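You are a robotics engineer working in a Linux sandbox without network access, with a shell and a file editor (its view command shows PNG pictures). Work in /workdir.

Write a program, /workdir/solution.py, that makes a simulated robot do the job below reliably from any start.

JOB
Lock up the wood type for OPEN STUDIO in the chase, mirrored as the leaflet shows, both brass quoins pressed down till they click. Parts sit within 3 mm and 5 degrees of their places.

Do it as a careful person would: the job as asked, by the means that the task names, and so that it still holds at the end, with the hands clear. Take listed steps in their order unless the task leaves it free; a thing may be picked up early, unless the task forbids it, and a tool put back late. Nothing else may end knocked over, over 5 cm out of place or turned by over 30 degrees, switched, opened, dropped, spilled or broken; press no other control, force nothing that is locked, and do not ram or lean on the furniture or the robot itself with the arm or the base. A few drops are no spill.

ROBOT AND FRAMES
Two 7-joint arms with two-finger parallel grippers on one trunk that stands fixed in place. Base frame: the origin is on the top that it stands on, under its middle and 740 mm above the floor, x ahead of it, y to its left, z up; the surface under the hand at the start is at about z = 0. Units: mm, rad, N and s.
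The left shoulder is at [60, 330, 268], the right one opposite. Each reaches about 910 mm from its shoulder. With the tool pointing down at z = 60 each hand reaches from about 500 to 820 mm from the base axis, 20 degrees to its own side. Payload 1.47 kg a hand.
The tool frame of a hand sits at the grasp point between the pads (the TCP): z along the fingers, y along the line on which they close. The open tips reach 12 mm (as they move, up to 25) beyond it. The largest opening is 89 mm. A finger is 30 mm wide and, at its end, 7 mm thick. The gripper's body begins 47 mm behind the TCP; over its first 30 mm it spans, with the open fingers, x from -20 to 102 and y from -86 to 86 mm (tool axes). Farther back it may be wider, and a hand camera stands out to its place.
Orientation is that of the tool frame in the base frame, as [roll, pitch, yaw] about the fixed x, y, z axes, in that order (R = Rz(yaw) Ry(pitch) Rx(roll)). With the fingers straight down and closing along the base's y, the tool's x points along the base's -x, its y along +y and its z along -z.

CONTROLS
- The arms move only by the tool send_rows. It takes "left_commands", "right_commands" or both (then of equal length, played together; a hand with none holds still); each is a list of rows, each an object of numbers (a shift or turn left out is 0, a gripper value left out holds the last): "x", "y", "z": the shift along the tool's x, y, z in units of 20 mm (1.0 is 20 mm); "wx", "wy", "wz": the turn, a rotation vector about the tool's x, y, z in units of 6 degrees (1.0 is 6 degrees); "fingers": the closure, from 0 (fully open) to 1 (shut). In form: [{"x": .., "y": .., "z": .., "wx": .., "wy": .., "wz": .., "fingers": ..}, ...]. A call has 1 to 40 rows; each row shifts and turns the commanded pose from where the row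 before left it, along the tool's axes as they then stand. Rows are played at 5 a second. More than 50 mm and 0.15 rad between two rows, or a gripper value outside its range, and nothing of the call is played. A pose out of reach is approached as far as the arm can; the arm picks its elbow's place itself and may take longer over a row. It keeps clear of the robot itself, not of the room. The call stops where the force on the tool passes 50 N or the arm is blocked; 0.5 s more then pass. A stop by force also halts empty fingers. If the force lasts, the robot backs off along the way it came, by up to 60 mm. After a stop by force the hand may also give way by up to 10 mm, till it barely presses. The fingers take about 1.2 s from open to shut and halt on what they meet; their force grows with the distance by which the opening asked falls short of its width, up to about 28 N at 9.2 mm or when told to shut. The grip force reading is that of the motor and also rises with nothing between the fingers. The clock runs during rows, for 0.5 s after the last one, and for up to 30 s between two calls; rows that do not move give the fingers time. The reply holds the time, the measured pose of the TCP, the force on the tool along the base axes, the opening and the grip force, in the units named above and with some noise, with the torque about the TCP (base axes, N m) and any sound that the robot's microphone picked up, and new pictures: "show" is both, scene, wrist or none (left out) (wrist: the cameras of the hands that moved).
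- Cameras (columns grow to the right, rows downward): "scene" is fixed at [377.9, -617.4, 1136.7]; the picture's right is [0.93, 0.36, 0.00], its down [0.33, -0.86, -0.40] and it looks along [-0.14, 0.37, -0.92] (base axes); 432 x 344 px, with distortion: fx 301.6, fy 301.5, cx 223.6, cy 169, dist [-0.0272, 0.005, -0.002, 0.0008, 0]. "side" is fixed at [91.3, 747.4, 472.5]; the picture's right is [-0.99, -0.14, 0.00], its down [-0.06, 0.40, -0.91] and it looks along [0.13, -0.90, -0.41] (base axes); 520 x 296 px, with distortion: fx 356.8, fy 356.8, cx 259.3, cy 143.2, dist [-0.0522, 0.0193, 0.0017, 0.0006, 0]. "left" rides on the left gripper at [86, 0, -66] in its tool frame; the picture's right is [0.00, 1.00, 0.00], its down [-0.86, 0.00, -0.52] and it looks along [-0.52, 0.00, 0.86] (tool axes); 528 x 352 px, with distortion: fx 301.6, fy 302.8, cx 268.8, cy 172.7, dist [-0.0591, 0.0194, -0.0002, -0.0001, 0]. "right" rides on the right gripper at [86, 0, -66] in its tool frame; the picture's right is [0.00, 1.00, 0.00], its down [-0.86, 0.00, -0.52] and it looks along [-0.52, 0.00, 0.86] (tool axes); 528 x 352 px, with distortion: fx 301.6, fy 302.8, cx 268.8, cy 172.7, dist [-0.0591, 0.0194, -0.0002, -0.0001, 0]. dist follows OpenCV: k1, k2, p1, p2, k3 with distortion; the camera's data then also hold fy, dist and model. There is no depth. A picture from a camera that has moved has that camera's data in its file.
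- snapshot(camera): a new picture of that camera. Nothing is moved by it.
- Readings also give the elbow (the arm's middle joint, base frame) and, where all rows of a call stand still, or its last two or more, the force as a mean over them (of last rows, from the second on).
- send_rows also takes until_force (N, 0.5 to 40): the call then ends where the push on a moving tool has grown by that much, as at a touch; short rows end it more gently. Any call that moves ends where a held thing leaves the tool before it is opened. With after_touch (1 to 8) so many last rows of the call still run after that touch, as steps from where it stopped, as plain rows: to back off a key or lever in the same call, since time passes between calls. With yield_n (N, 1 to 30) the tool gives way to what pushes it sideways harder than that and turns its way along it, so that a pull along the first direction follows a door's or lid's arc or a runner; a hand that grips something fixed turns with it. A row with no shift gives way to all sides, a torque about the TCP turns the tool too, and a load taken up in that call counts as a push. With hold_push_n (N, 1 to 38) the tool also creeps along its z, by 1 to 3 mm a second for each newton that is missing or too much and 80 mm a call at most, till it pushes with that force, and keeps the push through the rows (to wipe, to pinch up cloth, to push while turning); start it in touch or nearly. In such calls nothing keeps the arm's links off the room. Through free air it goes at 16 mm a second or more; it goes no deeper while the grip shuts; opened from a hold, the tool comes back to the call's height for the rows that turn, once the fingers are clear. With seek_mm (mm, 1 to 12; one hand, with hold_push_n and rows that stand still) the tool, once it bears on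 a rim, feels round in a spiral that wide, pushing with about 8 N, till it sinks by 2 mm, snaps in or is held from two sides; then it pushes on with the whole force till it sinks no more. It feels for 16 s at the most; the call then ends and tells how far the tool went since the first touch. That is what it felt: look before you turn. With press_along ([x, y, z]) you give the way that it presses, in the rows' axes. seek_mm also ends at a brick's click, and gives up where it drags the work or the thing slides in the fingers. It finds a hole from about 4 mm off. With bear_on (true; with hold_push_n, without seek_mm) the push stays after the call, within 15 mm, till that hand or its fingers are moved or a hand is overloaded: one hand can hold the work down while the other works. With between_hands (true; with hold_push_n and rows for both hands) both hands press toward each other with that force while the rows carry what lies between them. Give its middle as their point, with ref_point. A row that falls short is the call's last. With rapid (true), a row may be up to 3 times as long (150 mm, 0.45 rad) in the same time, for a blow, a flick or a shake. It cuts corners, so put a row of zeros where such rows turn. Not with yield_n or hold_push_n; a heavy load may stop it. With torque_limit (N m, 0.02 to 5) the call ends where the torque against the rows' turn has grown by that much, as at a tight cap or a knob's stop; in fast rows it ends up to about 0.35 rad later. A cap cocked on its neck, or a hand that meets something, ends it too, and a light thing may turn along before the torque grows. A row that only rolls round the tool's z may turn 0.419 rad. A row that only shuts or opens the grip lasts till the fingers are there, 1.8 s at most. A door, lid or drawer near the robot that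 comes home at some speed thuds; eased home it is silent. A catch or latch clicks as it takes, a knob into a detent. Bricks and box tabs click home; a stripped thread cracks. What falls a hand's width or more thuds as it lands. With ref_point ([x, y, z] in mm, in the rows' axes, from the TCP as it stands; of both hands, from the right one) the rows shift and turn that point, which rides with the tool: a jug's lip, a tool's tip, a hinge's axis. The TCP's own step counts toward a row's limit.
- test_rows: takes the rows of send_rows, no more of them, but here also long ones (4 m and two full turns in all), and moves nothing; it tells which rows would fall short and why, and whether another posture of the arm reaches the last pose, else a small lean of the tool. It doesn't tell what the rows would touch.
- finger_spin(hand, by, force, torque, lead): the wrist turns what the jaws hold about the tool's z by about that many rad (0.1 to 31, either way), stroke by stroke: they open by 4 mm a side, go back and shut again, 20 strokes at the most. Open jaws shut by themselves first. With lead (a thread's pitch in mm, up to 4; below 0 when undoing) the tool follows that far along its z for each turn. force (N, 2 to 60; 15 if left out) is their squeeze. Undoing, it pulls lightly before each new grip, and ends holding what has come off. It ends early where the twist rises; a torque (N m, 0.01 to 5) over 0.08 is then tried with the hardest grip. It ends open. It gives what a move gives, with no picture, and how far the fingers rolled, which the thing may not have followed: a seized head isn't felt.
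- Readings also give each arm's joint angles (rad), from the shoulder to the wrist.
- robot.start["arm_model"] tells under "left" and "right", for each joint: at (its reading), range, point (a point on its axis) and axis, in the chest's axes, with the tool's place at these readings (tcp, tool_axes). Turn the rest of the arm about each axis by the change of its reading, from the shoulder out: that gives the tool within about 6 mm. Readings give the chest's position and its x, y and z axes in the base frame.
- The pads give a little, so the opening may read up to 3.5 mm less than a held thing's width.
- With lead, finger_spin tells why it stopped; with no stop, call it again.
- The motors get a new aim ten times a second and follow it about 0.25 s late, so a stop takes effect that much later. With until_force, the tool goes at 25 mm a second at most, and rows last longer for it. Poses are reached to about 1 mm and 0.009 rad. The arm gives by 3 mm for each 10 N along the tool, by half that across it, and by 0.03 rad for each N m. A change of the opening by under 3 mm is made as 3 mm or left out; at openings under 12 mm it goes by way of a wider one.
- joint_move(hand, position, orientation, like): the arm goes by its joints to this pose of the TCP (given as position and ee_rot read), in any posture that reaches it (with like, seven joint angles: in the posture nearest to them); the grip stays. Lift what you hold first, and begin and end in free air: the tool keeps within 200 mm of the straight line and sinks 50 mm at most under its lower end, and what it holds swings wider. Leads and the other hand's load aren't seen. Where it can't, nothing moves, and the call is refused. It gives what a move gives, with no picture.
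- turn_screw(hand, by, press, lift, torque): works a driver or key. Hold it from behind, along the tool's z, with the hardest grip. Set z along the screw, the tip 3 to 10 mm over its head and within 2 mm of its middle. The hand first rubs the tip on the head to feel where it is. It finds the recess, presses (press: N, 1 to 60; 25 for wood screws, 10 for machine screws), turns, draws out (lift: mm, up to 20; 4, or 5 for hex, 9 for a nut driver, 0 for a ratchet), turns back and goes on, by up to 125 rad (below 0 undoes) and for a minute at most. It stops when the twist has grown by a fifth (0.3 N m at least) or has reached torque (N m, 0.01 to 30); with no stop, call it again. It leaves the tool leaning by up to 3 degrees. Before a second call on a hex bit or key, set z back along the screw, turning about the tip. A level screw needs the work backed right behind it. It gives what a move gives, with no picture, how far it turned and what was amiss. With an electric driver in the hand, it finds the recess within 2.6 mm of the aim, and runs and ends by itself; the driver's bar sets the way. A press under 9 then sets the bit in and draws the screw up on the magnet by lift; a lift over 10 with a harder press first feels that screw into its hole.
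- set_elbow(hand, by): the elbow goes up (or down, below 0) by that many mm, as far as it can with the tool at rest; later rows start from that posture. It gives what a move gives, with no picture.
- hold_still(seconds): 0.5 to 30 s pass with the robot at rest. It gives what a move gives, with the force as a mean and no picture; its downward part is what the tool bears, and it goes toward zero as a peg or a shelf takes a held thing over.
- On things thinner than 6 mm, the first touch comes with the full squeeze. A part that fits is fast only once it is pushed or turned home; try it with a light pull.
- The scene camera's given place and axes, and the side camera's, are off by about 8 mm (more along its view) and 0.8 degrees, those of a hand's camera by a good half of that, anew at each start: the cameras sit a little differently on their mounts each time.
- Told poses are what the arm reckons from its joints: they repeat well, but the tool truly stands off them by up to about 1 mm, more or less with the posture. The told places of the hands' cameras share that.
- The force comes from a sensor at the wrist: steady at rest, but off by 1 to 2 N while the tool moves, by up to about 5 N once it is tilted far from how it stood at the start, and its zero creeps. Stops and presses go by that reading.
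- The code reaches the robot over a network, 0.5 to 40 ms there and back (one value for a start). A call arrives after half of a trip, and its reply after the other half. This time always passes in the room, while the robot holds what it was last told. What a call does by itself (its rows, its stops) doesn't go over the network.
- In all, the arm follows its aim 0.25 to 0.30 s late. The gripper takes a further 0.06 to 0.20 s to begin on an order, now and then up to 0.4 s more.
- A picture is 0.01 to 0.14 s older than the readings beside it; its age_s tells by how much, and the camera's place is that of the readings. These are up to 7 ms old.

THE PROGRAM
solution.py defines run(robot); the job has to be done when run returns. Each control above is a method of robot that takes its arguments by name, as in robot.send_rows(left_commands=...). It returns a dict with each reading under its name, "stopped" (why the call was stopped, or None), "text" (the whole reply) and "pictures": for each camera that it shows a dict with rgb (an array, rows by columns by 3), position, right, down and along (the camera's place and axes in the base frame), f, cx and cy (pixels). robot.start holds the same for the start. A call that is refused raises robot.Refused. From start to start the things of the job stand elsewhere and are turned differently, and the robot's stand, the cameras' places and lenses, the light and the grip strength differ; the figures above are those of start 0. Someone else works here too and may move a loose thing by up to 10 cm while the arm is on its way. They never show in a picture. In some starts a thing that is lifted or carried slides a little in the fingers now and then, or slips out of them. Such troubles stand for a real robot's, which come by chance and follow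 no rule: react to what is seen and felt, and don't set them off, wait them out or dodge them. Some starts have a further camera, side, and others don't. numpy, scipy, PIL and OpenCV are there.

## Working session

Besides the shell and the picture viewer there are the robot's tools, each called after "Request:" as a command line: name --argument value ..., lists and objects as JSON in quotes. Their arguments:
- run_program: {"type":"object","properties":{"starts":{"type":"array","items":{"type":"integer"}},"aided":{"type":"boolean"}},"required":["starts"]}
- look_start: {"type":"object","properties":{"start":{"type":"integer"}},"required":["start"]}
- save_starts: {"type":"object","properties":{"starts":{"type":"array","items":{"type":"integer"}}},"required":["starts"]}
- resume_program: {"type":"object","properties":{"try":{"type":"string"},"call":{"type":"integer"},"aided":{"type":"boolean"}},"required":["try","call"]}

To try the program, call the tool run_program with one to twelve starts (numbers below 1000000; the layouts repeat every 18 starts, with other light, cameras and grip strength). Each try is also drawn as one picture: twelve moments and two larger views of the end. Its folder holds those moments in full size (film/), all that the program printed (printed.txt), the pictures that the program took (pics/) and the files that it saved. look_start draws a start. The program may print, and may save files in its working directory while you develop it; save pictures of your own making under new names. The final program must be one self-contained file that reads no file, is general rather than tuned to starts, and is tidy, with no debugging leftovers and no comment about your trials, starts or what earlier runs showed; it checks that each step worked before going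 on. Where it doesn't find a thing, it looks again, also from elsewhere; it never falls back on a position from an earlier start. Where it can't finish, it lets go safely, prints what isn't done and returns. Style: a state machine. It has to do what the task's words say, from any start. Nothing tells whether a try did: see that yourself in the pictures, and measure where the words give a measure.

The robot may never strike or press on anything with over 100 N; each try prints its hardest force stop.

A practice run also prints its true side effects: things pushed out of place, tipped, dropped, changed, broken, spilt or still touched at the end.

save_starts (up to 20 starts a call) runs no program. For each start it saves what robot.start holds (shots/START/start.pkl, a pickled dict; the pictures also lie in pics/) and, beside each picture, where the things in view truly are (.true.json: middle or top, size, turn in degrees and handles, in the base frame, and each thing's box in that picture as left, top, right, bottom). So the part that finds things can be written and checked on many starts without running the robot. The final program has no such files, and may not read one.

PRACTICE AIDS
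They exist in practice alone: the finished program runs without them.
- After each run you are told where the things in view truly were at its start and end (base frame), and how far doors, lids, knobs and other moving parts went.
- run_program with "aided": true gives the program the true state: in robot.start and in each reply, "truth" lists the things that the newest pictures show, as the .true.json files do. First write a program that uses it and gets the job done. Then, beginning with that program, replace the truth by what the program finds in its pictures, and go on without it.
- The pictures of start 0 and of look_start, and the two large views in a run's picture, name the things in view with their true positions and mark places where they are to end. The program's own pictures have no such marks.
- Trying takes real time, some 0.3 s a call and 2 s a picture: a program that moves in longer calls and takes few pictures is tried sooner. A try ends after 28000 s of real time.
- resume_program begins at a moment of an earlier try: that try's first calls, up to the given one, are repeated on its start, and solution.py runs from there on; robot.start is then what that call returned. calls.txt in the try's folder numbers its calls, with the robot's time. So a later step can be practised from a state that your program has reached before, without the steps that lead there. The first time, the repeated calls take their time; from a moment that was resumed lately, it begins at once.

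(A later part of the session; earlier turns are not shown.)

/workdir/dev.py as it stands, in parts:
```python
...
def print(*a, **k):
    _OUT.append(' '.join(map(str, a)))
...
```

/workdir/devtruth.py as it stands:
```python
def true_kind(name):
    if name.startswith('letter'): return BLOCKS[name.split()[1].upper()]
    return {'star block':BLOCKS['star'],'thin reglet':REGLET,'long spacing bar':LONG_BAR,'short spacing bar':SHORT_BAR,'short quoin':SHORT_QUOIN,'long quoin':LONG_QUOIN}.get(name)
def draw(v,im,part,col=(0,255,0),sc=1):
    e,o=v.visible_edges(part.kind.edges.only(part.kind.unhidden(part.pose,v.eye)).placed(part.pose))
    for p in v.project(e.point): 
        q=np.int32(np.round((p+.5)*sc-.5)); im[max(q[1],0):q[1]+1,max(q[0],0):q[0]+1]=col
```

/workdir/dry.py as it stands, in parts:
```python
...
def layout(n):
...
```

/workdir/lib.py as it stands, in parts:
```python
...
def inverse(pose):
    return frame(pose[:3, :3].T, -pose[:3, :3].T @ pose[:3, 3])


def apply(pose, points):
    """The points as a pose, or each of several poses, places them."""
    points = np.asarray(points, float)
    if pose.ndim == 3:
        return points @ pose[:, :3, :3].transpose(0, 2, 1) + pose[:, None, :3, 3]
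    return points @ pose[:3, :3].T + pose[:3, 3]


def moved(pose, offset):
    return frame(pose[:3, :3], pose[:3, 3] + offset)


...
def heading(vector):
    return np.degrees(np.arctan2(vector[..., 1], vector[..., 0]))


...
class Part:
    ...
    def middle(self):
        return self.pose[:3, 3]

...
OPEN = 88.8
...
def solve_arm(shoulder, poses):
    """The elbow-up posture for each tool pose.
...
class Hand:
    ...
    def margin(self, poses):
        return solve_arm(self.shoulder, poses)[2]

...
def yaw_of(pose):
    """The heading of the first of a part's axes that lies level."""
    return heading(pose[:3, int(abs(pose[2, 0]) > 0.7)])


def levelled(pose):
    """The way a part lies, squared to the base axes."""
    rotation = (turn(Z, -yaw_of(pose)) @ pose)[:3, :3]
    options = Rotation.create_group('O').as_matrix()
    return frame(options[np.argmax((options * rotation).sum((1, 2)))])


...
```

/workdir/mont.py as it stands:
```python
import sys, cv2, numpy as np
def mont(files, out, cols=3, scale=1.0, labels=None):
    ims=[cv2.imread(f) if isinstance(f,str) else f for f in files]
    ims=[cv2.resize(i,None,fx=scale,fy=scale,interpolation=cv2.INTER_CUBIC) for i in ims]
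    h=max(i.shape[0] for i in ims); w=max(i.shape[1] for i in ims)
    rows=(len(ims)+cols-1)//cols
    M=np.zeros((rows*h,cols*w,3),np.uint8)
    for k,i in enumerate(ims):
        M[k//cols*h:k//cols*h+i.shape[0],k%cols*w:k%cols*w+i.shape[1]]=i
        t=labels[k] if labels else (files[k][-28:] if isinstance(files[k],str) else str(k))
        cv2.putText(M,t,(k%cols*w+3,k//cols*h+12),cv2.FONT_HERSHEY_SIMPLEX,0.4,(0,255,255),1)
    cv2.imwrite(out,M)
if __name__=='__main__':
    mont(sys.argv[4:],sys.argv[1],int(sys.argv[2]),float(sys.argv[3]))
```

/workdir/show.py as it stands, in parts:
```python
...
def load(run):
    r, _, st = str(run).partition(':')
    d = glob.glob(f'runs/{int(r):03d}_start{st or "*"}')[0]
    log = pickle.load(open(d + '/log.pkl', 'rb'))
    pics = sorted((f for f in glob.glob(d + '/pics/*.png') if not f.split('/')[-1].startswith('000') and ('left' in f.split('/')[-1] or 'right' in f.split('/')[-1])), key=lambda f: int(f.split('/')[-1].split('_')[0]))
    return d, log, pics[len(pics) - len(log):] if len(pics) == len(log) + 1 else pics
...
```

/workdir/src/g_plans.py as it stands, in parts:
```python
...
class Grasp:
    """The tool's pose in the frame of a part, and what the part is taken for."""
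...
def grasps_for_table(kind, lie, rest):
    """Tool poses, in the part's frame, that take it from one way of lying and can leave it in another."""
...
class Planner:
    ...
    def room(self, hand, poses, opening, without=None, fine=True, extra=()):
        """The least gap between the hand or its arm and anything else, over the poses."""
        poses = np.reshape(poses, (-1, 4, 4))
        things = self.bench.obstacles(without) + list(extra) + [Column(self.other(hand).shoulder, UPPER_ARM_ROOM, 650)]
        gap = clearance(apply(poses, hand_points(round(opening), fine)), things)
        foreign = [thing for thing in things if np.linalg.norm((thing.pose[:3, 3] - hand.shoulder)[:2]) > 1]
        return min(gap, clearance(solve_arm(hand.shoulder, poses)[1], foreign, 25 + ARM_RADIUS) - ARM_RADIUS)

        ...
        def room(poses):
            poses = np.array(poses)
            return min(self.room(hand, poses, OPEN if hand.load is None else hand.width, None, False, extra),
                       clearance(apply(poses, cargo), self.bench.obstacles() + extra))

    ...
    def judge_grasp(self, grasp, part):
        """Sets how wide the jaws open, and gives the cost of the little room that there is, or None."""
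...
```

```bash
cd /workdir && cat > t24.py <<'E'
from dry import *
for n,name,xy in ((2,'O',(40,213)),(17,'N',(678,150))):
    j=layout(n); b=j.bench; pl=j.planner
    part=min(b.loose,key=lambda p:np.linalg.norm(p.middle[:2]-xy)); b.loose=[p for p in b.loose if p is part or p.kind.stuff!='wood']
    lie=levelled(part.pose); print(n,part.middle,yaw_of(part.pose),'leaflet',b.leaflet[:2,3],heading(b.leaflet[:2,0]), apply(inverse(b.leaflet),part.middle))
    slot=next(s for s in b.slots if s.kind is part.kind)
    for pose,w,c in grasps_for_table(part.kind,lie,lie):
        for h in j.hands:
            tool=part.pose@pose; m=h.margin(tool)[0]
            if m>-25 and c%1<.9 and abs(apply(inverse(tool),part.middle)[0])<9:
                hov=moved(tool,100*Z); g=Grasp(h,pose,w,lie)
                print('  ',h.name,w,'z',tool[:3,2],'m %.0f hm %.0f room %.1f hroom %.1f'%(m,h.margin(hov)[0],pl.room(h,tool,w+4,part),pl.room(h,hov,OPEN,part,False)),solve_arm(h.shoulder,tool)[0][0].round(),pl.judge_grasp(g,part))
E
OMP_NUM_THREADS=1 python3 t24.py | awk 'NR==1||/^17/||NR%2==0' | cut -c1-170 | head -60
```

```text
2 [ 40.  213.   11.5] -166.0 leaflet [552.5  77.1] 0.1754485427642877 [-512.1  137.4   11.5]
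   right 30.0 z [ 0.  0. -1.] m -5 hm -5 room -73.1 hroom -78.6 [ 92.  30.   0. 111.  -0.  39. 168.] None
   right 30.0 z [ 0.1 -0.2 -1. ] m -8 hm -7 room -84.4 hroom -84.4 [ 93.  38.   0.  95.  -3.  59. 171.] None
   right 30.0 z [ 0.1 -0.2 -1. ] m -8 hm -7 room -91.4 hroom -91.4 [ 93.  39.   0.  92.  -3.  61. 171.] None
   right 30.0 z [-0.1  0.2 -1. ] m -2 hm -1 room -75.4 hroom -70.0 [ 92.  25.   0. 124.   8.  20. 161.] None
   right 30.0 z [-0.1  0.2 -1. ] m -1 hm -1 room -74.5 hroom -70.2 [ 92.  24.   0. 124.   7.  21. 161.] None
   right 30.0 z [-0.1  0.2 -1. ] m -2 hm -0 room -70.8 hroom -71.7 [ 92.  22.   0. 126.   8.  20. 161.] None
   right 30.0 z [ 0.1 -0.4 -0.9] m -9 hm -8 room -107.3 hroom -107.3 [ 94.  49.   0.  75.  -4.  80. 172.] None
   right 30.0 z [ 0.1 -0.4 -0.9] m -9 hm -8 room -105.8 hroom -105.8 [ 94.  51.   0.  71.  -4.  82. 172.] None
   right 30.0 z [-0.1  0.4 -0.9] m -17 hm -3 room -97.6 hroom -75.4 [ 95.  24.   0. 130.  38.   5. 134.] None
   right 30.0 z [-0.1  0.4 -0.9] m -16 hm -2 room -95.5 hroom -74.5 [ 95.  22.   0. 131.  35.   6. 137.] None
   right 30.0 z [-0.1  0.4 -0.9] m -17 hm -3 room -97.0 hroom -70.4 [ 95.  21.   0. 133.  38.   5. 134.] None
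   right 30.0 z [-0.1  0.4 -0.9] m -16 hm -3 room -93.8 hroom -77.9 [ 95.  25.   0. 129.  35.   6. 137.] None
   right 30.0 z [ 0.1 -0.6 -0.8] m -8 hm -7 room -106.3 hroom -106.3 [ 95.  68.   0.  43.  -5. 105. 171.] None
   right 30.0 z [ 0.1 -0.6 -0.8] m -8 hm -8 room -103.3 hroom -103.3 [ 95.  77.   0.  27.  -6. 112. 171.] None
   left 30.0 z [ 0.2 -0.7 -0.7] m -25 hm -650 room -46.1 hroom -42.7 [ 130.  -73.   -0.  202.   19.   96. -160.] None
   right 30.0 z [ 0.2 -0.7 -0.7] m -20 hm -21 room -95.1 hroom -92.7 [ 96.  81.   0.  23.  -7. 124. 170.] None
   left 30.0 z [ 0.2 -0.7 -0.7] m -20 hm -20 room -48.5 hroom -46.6 [ 132.  -49.   -0.  197.   21.   77. -165.] None
   left 30.0 z [ 0.2 -0.7 -0.7] m -20 hm -20 room -48.5 hroom -46.6 [ 131.  -51.   -0.  197.   20.   79. -165.] None
   right 30.0 z [ 0.  0. -1.] m 17 hm 31 room -76.4 hroom -78.6 [ 92.  30.   0. 111.  -0.  39. -12.] None
   left 30.0 z [-0.1  0.2 -1. ] m -11 hm -1 room -17.2 hroom -17.2 [-93. -47.  -0. 188.  -5.  51. 166.] None
   left 30.0 z [-0.1  0.2 -1. ] m -11 hm -1 room -17.2 hroom -17.2 [-93. -51.  -0. 188.  -4.  55. 166.] None
   left 30.0 z [-0.1  0.2 -1. ] m -9 hm -2 room -9.3 hroom -9.3 [-92. -45.  -0. 186.  -4.  51. 167.] None
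   right 30.0 z [ 0.1 -0.2 -1. ] m 36 hm 31 room -84.4 hroom -84.4 [93. 38.  0. 95. -3. 59. -9.] None
   right 30.0 z [ 0.1 -0.2 -1. ] m 32 hm 27 room -91.4 hroom -91.4 [93. 39.  0. 92. -3. 61. -9.] None
   left 30.0 z [-0.1  0.4 -0.9] m -9 hm -6 room -1.9 hroom -1.9 [-90. -26.  -0. 177.  -7.  53. 172.] None
   left 30.0 z [-0.1  0.4 -0.9] m -9 hm -7 room -8.6 hroom -8.6 [-89. -23.  -0. 175.  -7.  52. 172.] None
   right 30.0 z [ 0.1 -0.4 -0.9] m 19 hm 15 room -106.8 hroom -106.8 [94. 47.  0. 79. -4. 76. -8.] None
   right 30.0 z [ 0.1 -0.4 -0.9] m 23 hm 19 room -104.4 hroom -104.4 [94. 45.  0. 83. -4. 74. -8.] None
   left 30.0 z [-0.1  0.6 -0.8] m -12 hm -9 room -29.3 hroom -29.3 [-87.  -9.  -0. 166.  -8.  59. 175.] None
   left 30.0 z [-0.1  0.6 -0.8] m -12 hm -10 room -32.6 hroom -32.6 [-87.  -6.  -0. 164.  -7.  58. 175.] None
   left 30.0 z [-0.1  0.6 -0.8] m -12 hm -10 room -32.6 hroom -32.6 [-87.  -7.  -0. 164.  -7.  59. 175.] None
   left 30.0 z [-0.2  0.7 -0.7] m -14 hm -11 room -36.5 hroom -36.5 [-85.   6.   0. 156.  -8.  66. 177.] None
   left 30.0 z [-0.2  0.7 -0.7] m -14 hm -12 room -35.4 hroom -35.4 [-85.   7.   0. 154.  -7.  67. 177.] None
   right 50.0 z [ 0.  0. -1.] m 17 hm 30 room -73.0 hroom -78.5 [ 92.  30.   0. 111.   0.  39.  78.] None
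   left 50.0 z [ 0.2  0.1 -1. ] m -16 hm -12 room 5.8 hroom -3.0 [-117.  -61.   -0.  193.   11.   56. -137.] None
   left 50.0 z [ 0.2  0.1 -1. ] m -16 hm -12 room 5.9 hroom -3.0 [-117.  -65.   -0.  193.   10.   61. -137.] None
   left 50.0 z [ 0.2  0.1 -1. ] m -14 hm -9 room 13.3 hroom 6.0 [-120.  -59.   -0.  191.   10.   57. -140.] None
   right 50.0 z [-0.2 -0.1 -1. ] m 23 hm 36 room -59.9 hroom -76.9 [ 88.  32.   0. 107.  16.  45.  62.] None
   right 50.0 z [-0.2 -0.1 -1. ] m 25 hm 37 room -60.4 hroom -77.8 [ 87.  32.   0. 106.  16.  47.  62.] None
   right 50.0 z [ 0.4  0.1 -0.9] m 20 hm 31 room -106.3 hroom -121.5 [100.  31.   0. 112. -37.  42. 115.] None
   right 50.0 z [ 0.4  0.1 -0.9] m 21 hm 32 room -108.0 hroom -120.8 [100.  30.   0. 112. -37.  43. 115.] None
   right 50.0 z [ 0.4  0.1 -0.9] m 20 hm 30 room -104.5 hroom -125.9 [ 99.  31.   0. 112. -38.  42. 114.] None
   right 50.0 z [ 0.4  0.1 -0.9] m 21 hm 32 room -107.2 hroom -114.4 [101.  30.   0. 112. -36.  43. 115.] None
   right 50.0 z [-0.4 -0.1 -0.9] m 32 hm 40 room -60.4 hroom -77.9 [ 84.  35.   0. 102.  26.  54.  53.] None
   right 50.0 z [-0.4 -0.1 -0.9] m 31 hm 42 room -60.4 hroom -77.9 [ 85.  35.   0. 103.  27.  53.  53.] None
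   right 50.0 z [ 0.6  0.1 -0.8] m 28 hm 37 room -91.1 hroom -92.1 [105.  33.   0. 110. -50.  50. 128.] None
   right 50.0 z [ 0.6  0.1 -0.8] m 29 hm 37 room -90.0 hroom -92.0 [105.  33.   0. 110. -50.  51. 128.] None
   right 50.0 z [ 0.6  0.1 -0.8] m 28 hm 36 room -95.4 hroom -98.9 [104.  33.   0. 110. -50.  50. 128.] None
   right 50.0 z [ 0.6  0.1 -0.8] m 29 hm 37 room -86.2 hroom -85.2 [106.  33.   0. 110. -49.  51. 129.] None
   right 50.0 z [ 0.6  0.1 -0.8] m 29 hm 38 room -85.3 hroom -85.1 [106.  33.   0. 110. -49.  51. 129.] None
   right 50.0 z [ 0.7  0.2 -0.7] m 25 hm 35 room -70.0 hroom -60.5 [110.  37.   0. 107. -58.  60. 138.] None
   right 50.0 z [ 0.7  0.2 -0.7] m 25 hm 35 room -69.8 hroom -60.5 [110.  37.   0. 107. -58.  60. 138.] None
   right 50.0 z [ 0.7  0.2 -0.7] m 25 hm 35 room -76.4 hroom -67.5 [109.  37.   0. 107. -59.  60. 138.] None
   right 50.0 z [ 0.7  0.2 -0.7] m 25 hm 34 room -63.5 hroom -53.3 [111.  38.   0. 106. -58.  61. 138.] None
   right 50.0 z [ 0.7  0.2 -0.7] m 25 hm 34 room -63.4 hroom -53.4 [111.  37.   0. 106. -57.  61. 138.] None
   right 50.0 z [ 0.  0. -1.] m 18 hm 31 room -73.7 hroom -78.7 [  92.   29.    0.  111.    0.   40. -102.] None
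   right 50.0 z [-0.2 -0.1 -1. ] m 24 hm 37 room -59.9 hroom -76.9 [  88.   31.    0.  107.   16.   46. -118.] None
   left 50.0 z [ 0.2  0.1 -1. ] m -16 hm -12 room 5.8 hroom -3.0 [-117.  -61.   -0.  193.   11.   56.   43.] None
   left 50.0 z [ 0.2  0.1 -1. ] m -16 hm -12 room 5.9 hroom -3.0 [-117.  -65.   -0.  193.   10.   61.   43.] None
```

View /workdir/shots/17/pics/000_scene.png

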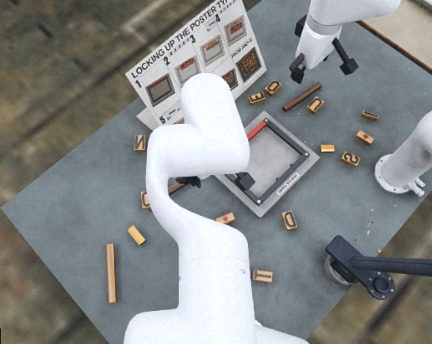

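```bash
cd /workdir && python3 - <<'E'
import pickle,numpy as np,cv2,glob
from mont import mont
s=pickle.load(open('shots/2/start.pkl','rb'))
print(np.degrees(s['arm_model']['left']['range']).round().tolist(), np.degrees(s['arm_model']['right']['range']).round().tolist())
fs=[f for n in (2,17) for f in sorted(glob.glob(f'shots/{n}/pics/*.png'))]
print(fs)
mont([cv2.resize(cv2.imread(f),None,fx=1.3,fy=1.3) for f in fs],'v/show.png',3,1,[f[6:] for f in fs])
E
OMP_NUM_THREADS=1 python3 t24.py | awk '/^17/{f=1} f' | grep -v right | awk 'NR==1||NR%3==0'| cut -c1-170 | head -24
```

```text
[[-175.0, 175.0], [-116.0, 118.0], [-175.0, 175.0], [-3.0, 181.0], [-175.0, 175.0], [-95.0, 178.0], [-175.0, 175.0]] [[-175.0, 175.0], [-116.0, 118.0], [-175.0, 175.0], [-3.0, 181.0], [-175.0, 175.0], [-95.0, 178.0], [-175.0, 175.0]]
['shots/2/pics/000_left.png', 'shots/2/pics/000_right.png', 'shots/2/pics/000_scene.png', 'shots/2/pics/000_side.png', 'shots/17/pics/000_left.png', 'shots/17/pics/000_right.png', 'shots/17/pics/000_scene.png', 'shots/17/pics/000_side.png']
17 [678.  150.   11.5] 48.00000000000001 leaflet [ 581.4 -115.3] 2.32999892850476 [107.3 261.2  11.5]
   left 32.0 z [ 0.  0. -1.] m 9 hm 9 room -22.7 hroom -3.9 [ -16.   46.    0.   81.   -0.   53. -154.] None
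   left 32.0 z [-0.2  0.1 -1. ] m 1 hm -3 room -48.1 hroom -22.1 [ -18.   62.    0.   51.    5.   78. -158.] None
   left 32.0 z [ 0.2 -0.1 -1. ] m 11 hm 16 room -0.4 hroom 5.2 [ -15.   38.    0.   99.  -10.   33. -144.] None
   left 32.0 z [-0.3  0.3 -0.9] m -11 hm -14 room -62.1 hroom -30.8 [ -20.   78.    0.   23.    9.  101. -158.] None
   left 32.0 z [ 0.3 -0.3 -0.9] m -2 hm 9 room 0.2 hroom 0.2 [ -15.   36.    0.  106.  -29.   20. -128.] None
   left 32.0 z [ 0.  0. -1.] m 21 hm 18 room -46.0 hroom -46.0 [-16.  47.   0.  81.  -0.  52.  26.] None
   left 32.0 z [ 0.2 -0.1 -1. ] m 12 hm 24 room -34.0 hroom -33.9 [-15.  39.   0.  97. -10.  34.  35.] None
   left 32.0 z [-0.2  0.1 -1. ] m 4 hm -0 room -61.8 hroom -58.2 [-18.  59.   0.  57.   5.  75.  22.] None
   left 32.0 z [ 0.3 -0.3 -0.9] m -4 hm 7 room -19.4 hroom -13.2 [-16.  36.   0. 107. -35.  18.  58.] None
   left 32.0 z [-0.3  0.3 -0.9] m -11 hm -15 room -72.1 hroom -65.8 [-20.  78.   0.  23.   8.  99.  22.] None
   left 32.0 z [-0.3  0.3 -0.9] m -8 hm -12 room -65.1 hroom -60.7 [-20.  78.   0.  23.   8.  99.  22.] None
   left 32.0 z [ 0.4 -0.4 -0.8] m -7 hm -3 room -9.9 hroom -3.7 [-17.  37.   0. 106. -79.  15.  99.] None
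   left 32.0 z [ 0.6 -0.5 -0.7] m -4 hm -2 room 3.3 hroom 6.1 [ -13.   36.    0.  110. -114.   23.  136.] 0.0
   left 32.0 z [ 0.6 -0.5 -0.7] m -5 hm -1 room 3.3 hroom 13.5 [ -13.   35.    0.  112. -115.   24.  137.] 0.0
   left 50.0 z [ 0.  0. -1.] m 21 hm 17 room -25.9 hroom -30.1 [-16.  46.   0.  81.  -0.  53. 116.] None
   left 50.0 z [-0.1 -0.2 -1. ] m 11 hm 7 room -19.9 hroom -14.5 [-12.  53.   0.  68. -11.  65. 126.] None
   left 50.0 z [ 0.1  0.2 -1. ] m 23 hm 26 room -41.6 hroom -45.2 [-20.  43.   0.  89.  16.  45. 101.] None
   left 50.0 z [-0.3 -0.3 -0.9] m 4 hm 1 room -20.1 hroom -20.2 [ -9.  60.   0.  57. -21.  77. 130.] None
   left 50.0 z [ 0.3  0.3 -0.9] m 21 hm 30 room -47.2 hroom -43.9 [-22.  42.   0.  92.  31.  43.  87.] None
   left 50.0 z [-0.4 -0.4 -0.8] m -8 hm -10 room -3.9 hroom -4.6 [ -4.  81.   0.  23. -28.  99. 129.] None
   left 50.0 z [-0.4 -0.4 -0.8] m -10 hm -12 room 3.2 hroom 2.6 [ -4.  81.   0.  23. -28.  99. 129.] None
   left 50.0 z [-0.5 -0.6 -0.7] m -19 hm -19 room 5.5 hroom 3.3 [ -1.  83.   0.  23. -36. 107. 130.] None
   left 50.0 z [-0.5 -0.6 -0.7] m -21 hm -21 room 5.5 hroom 10.5 [ -1.  83.   0.  23. -36. 107. 131.] None
```

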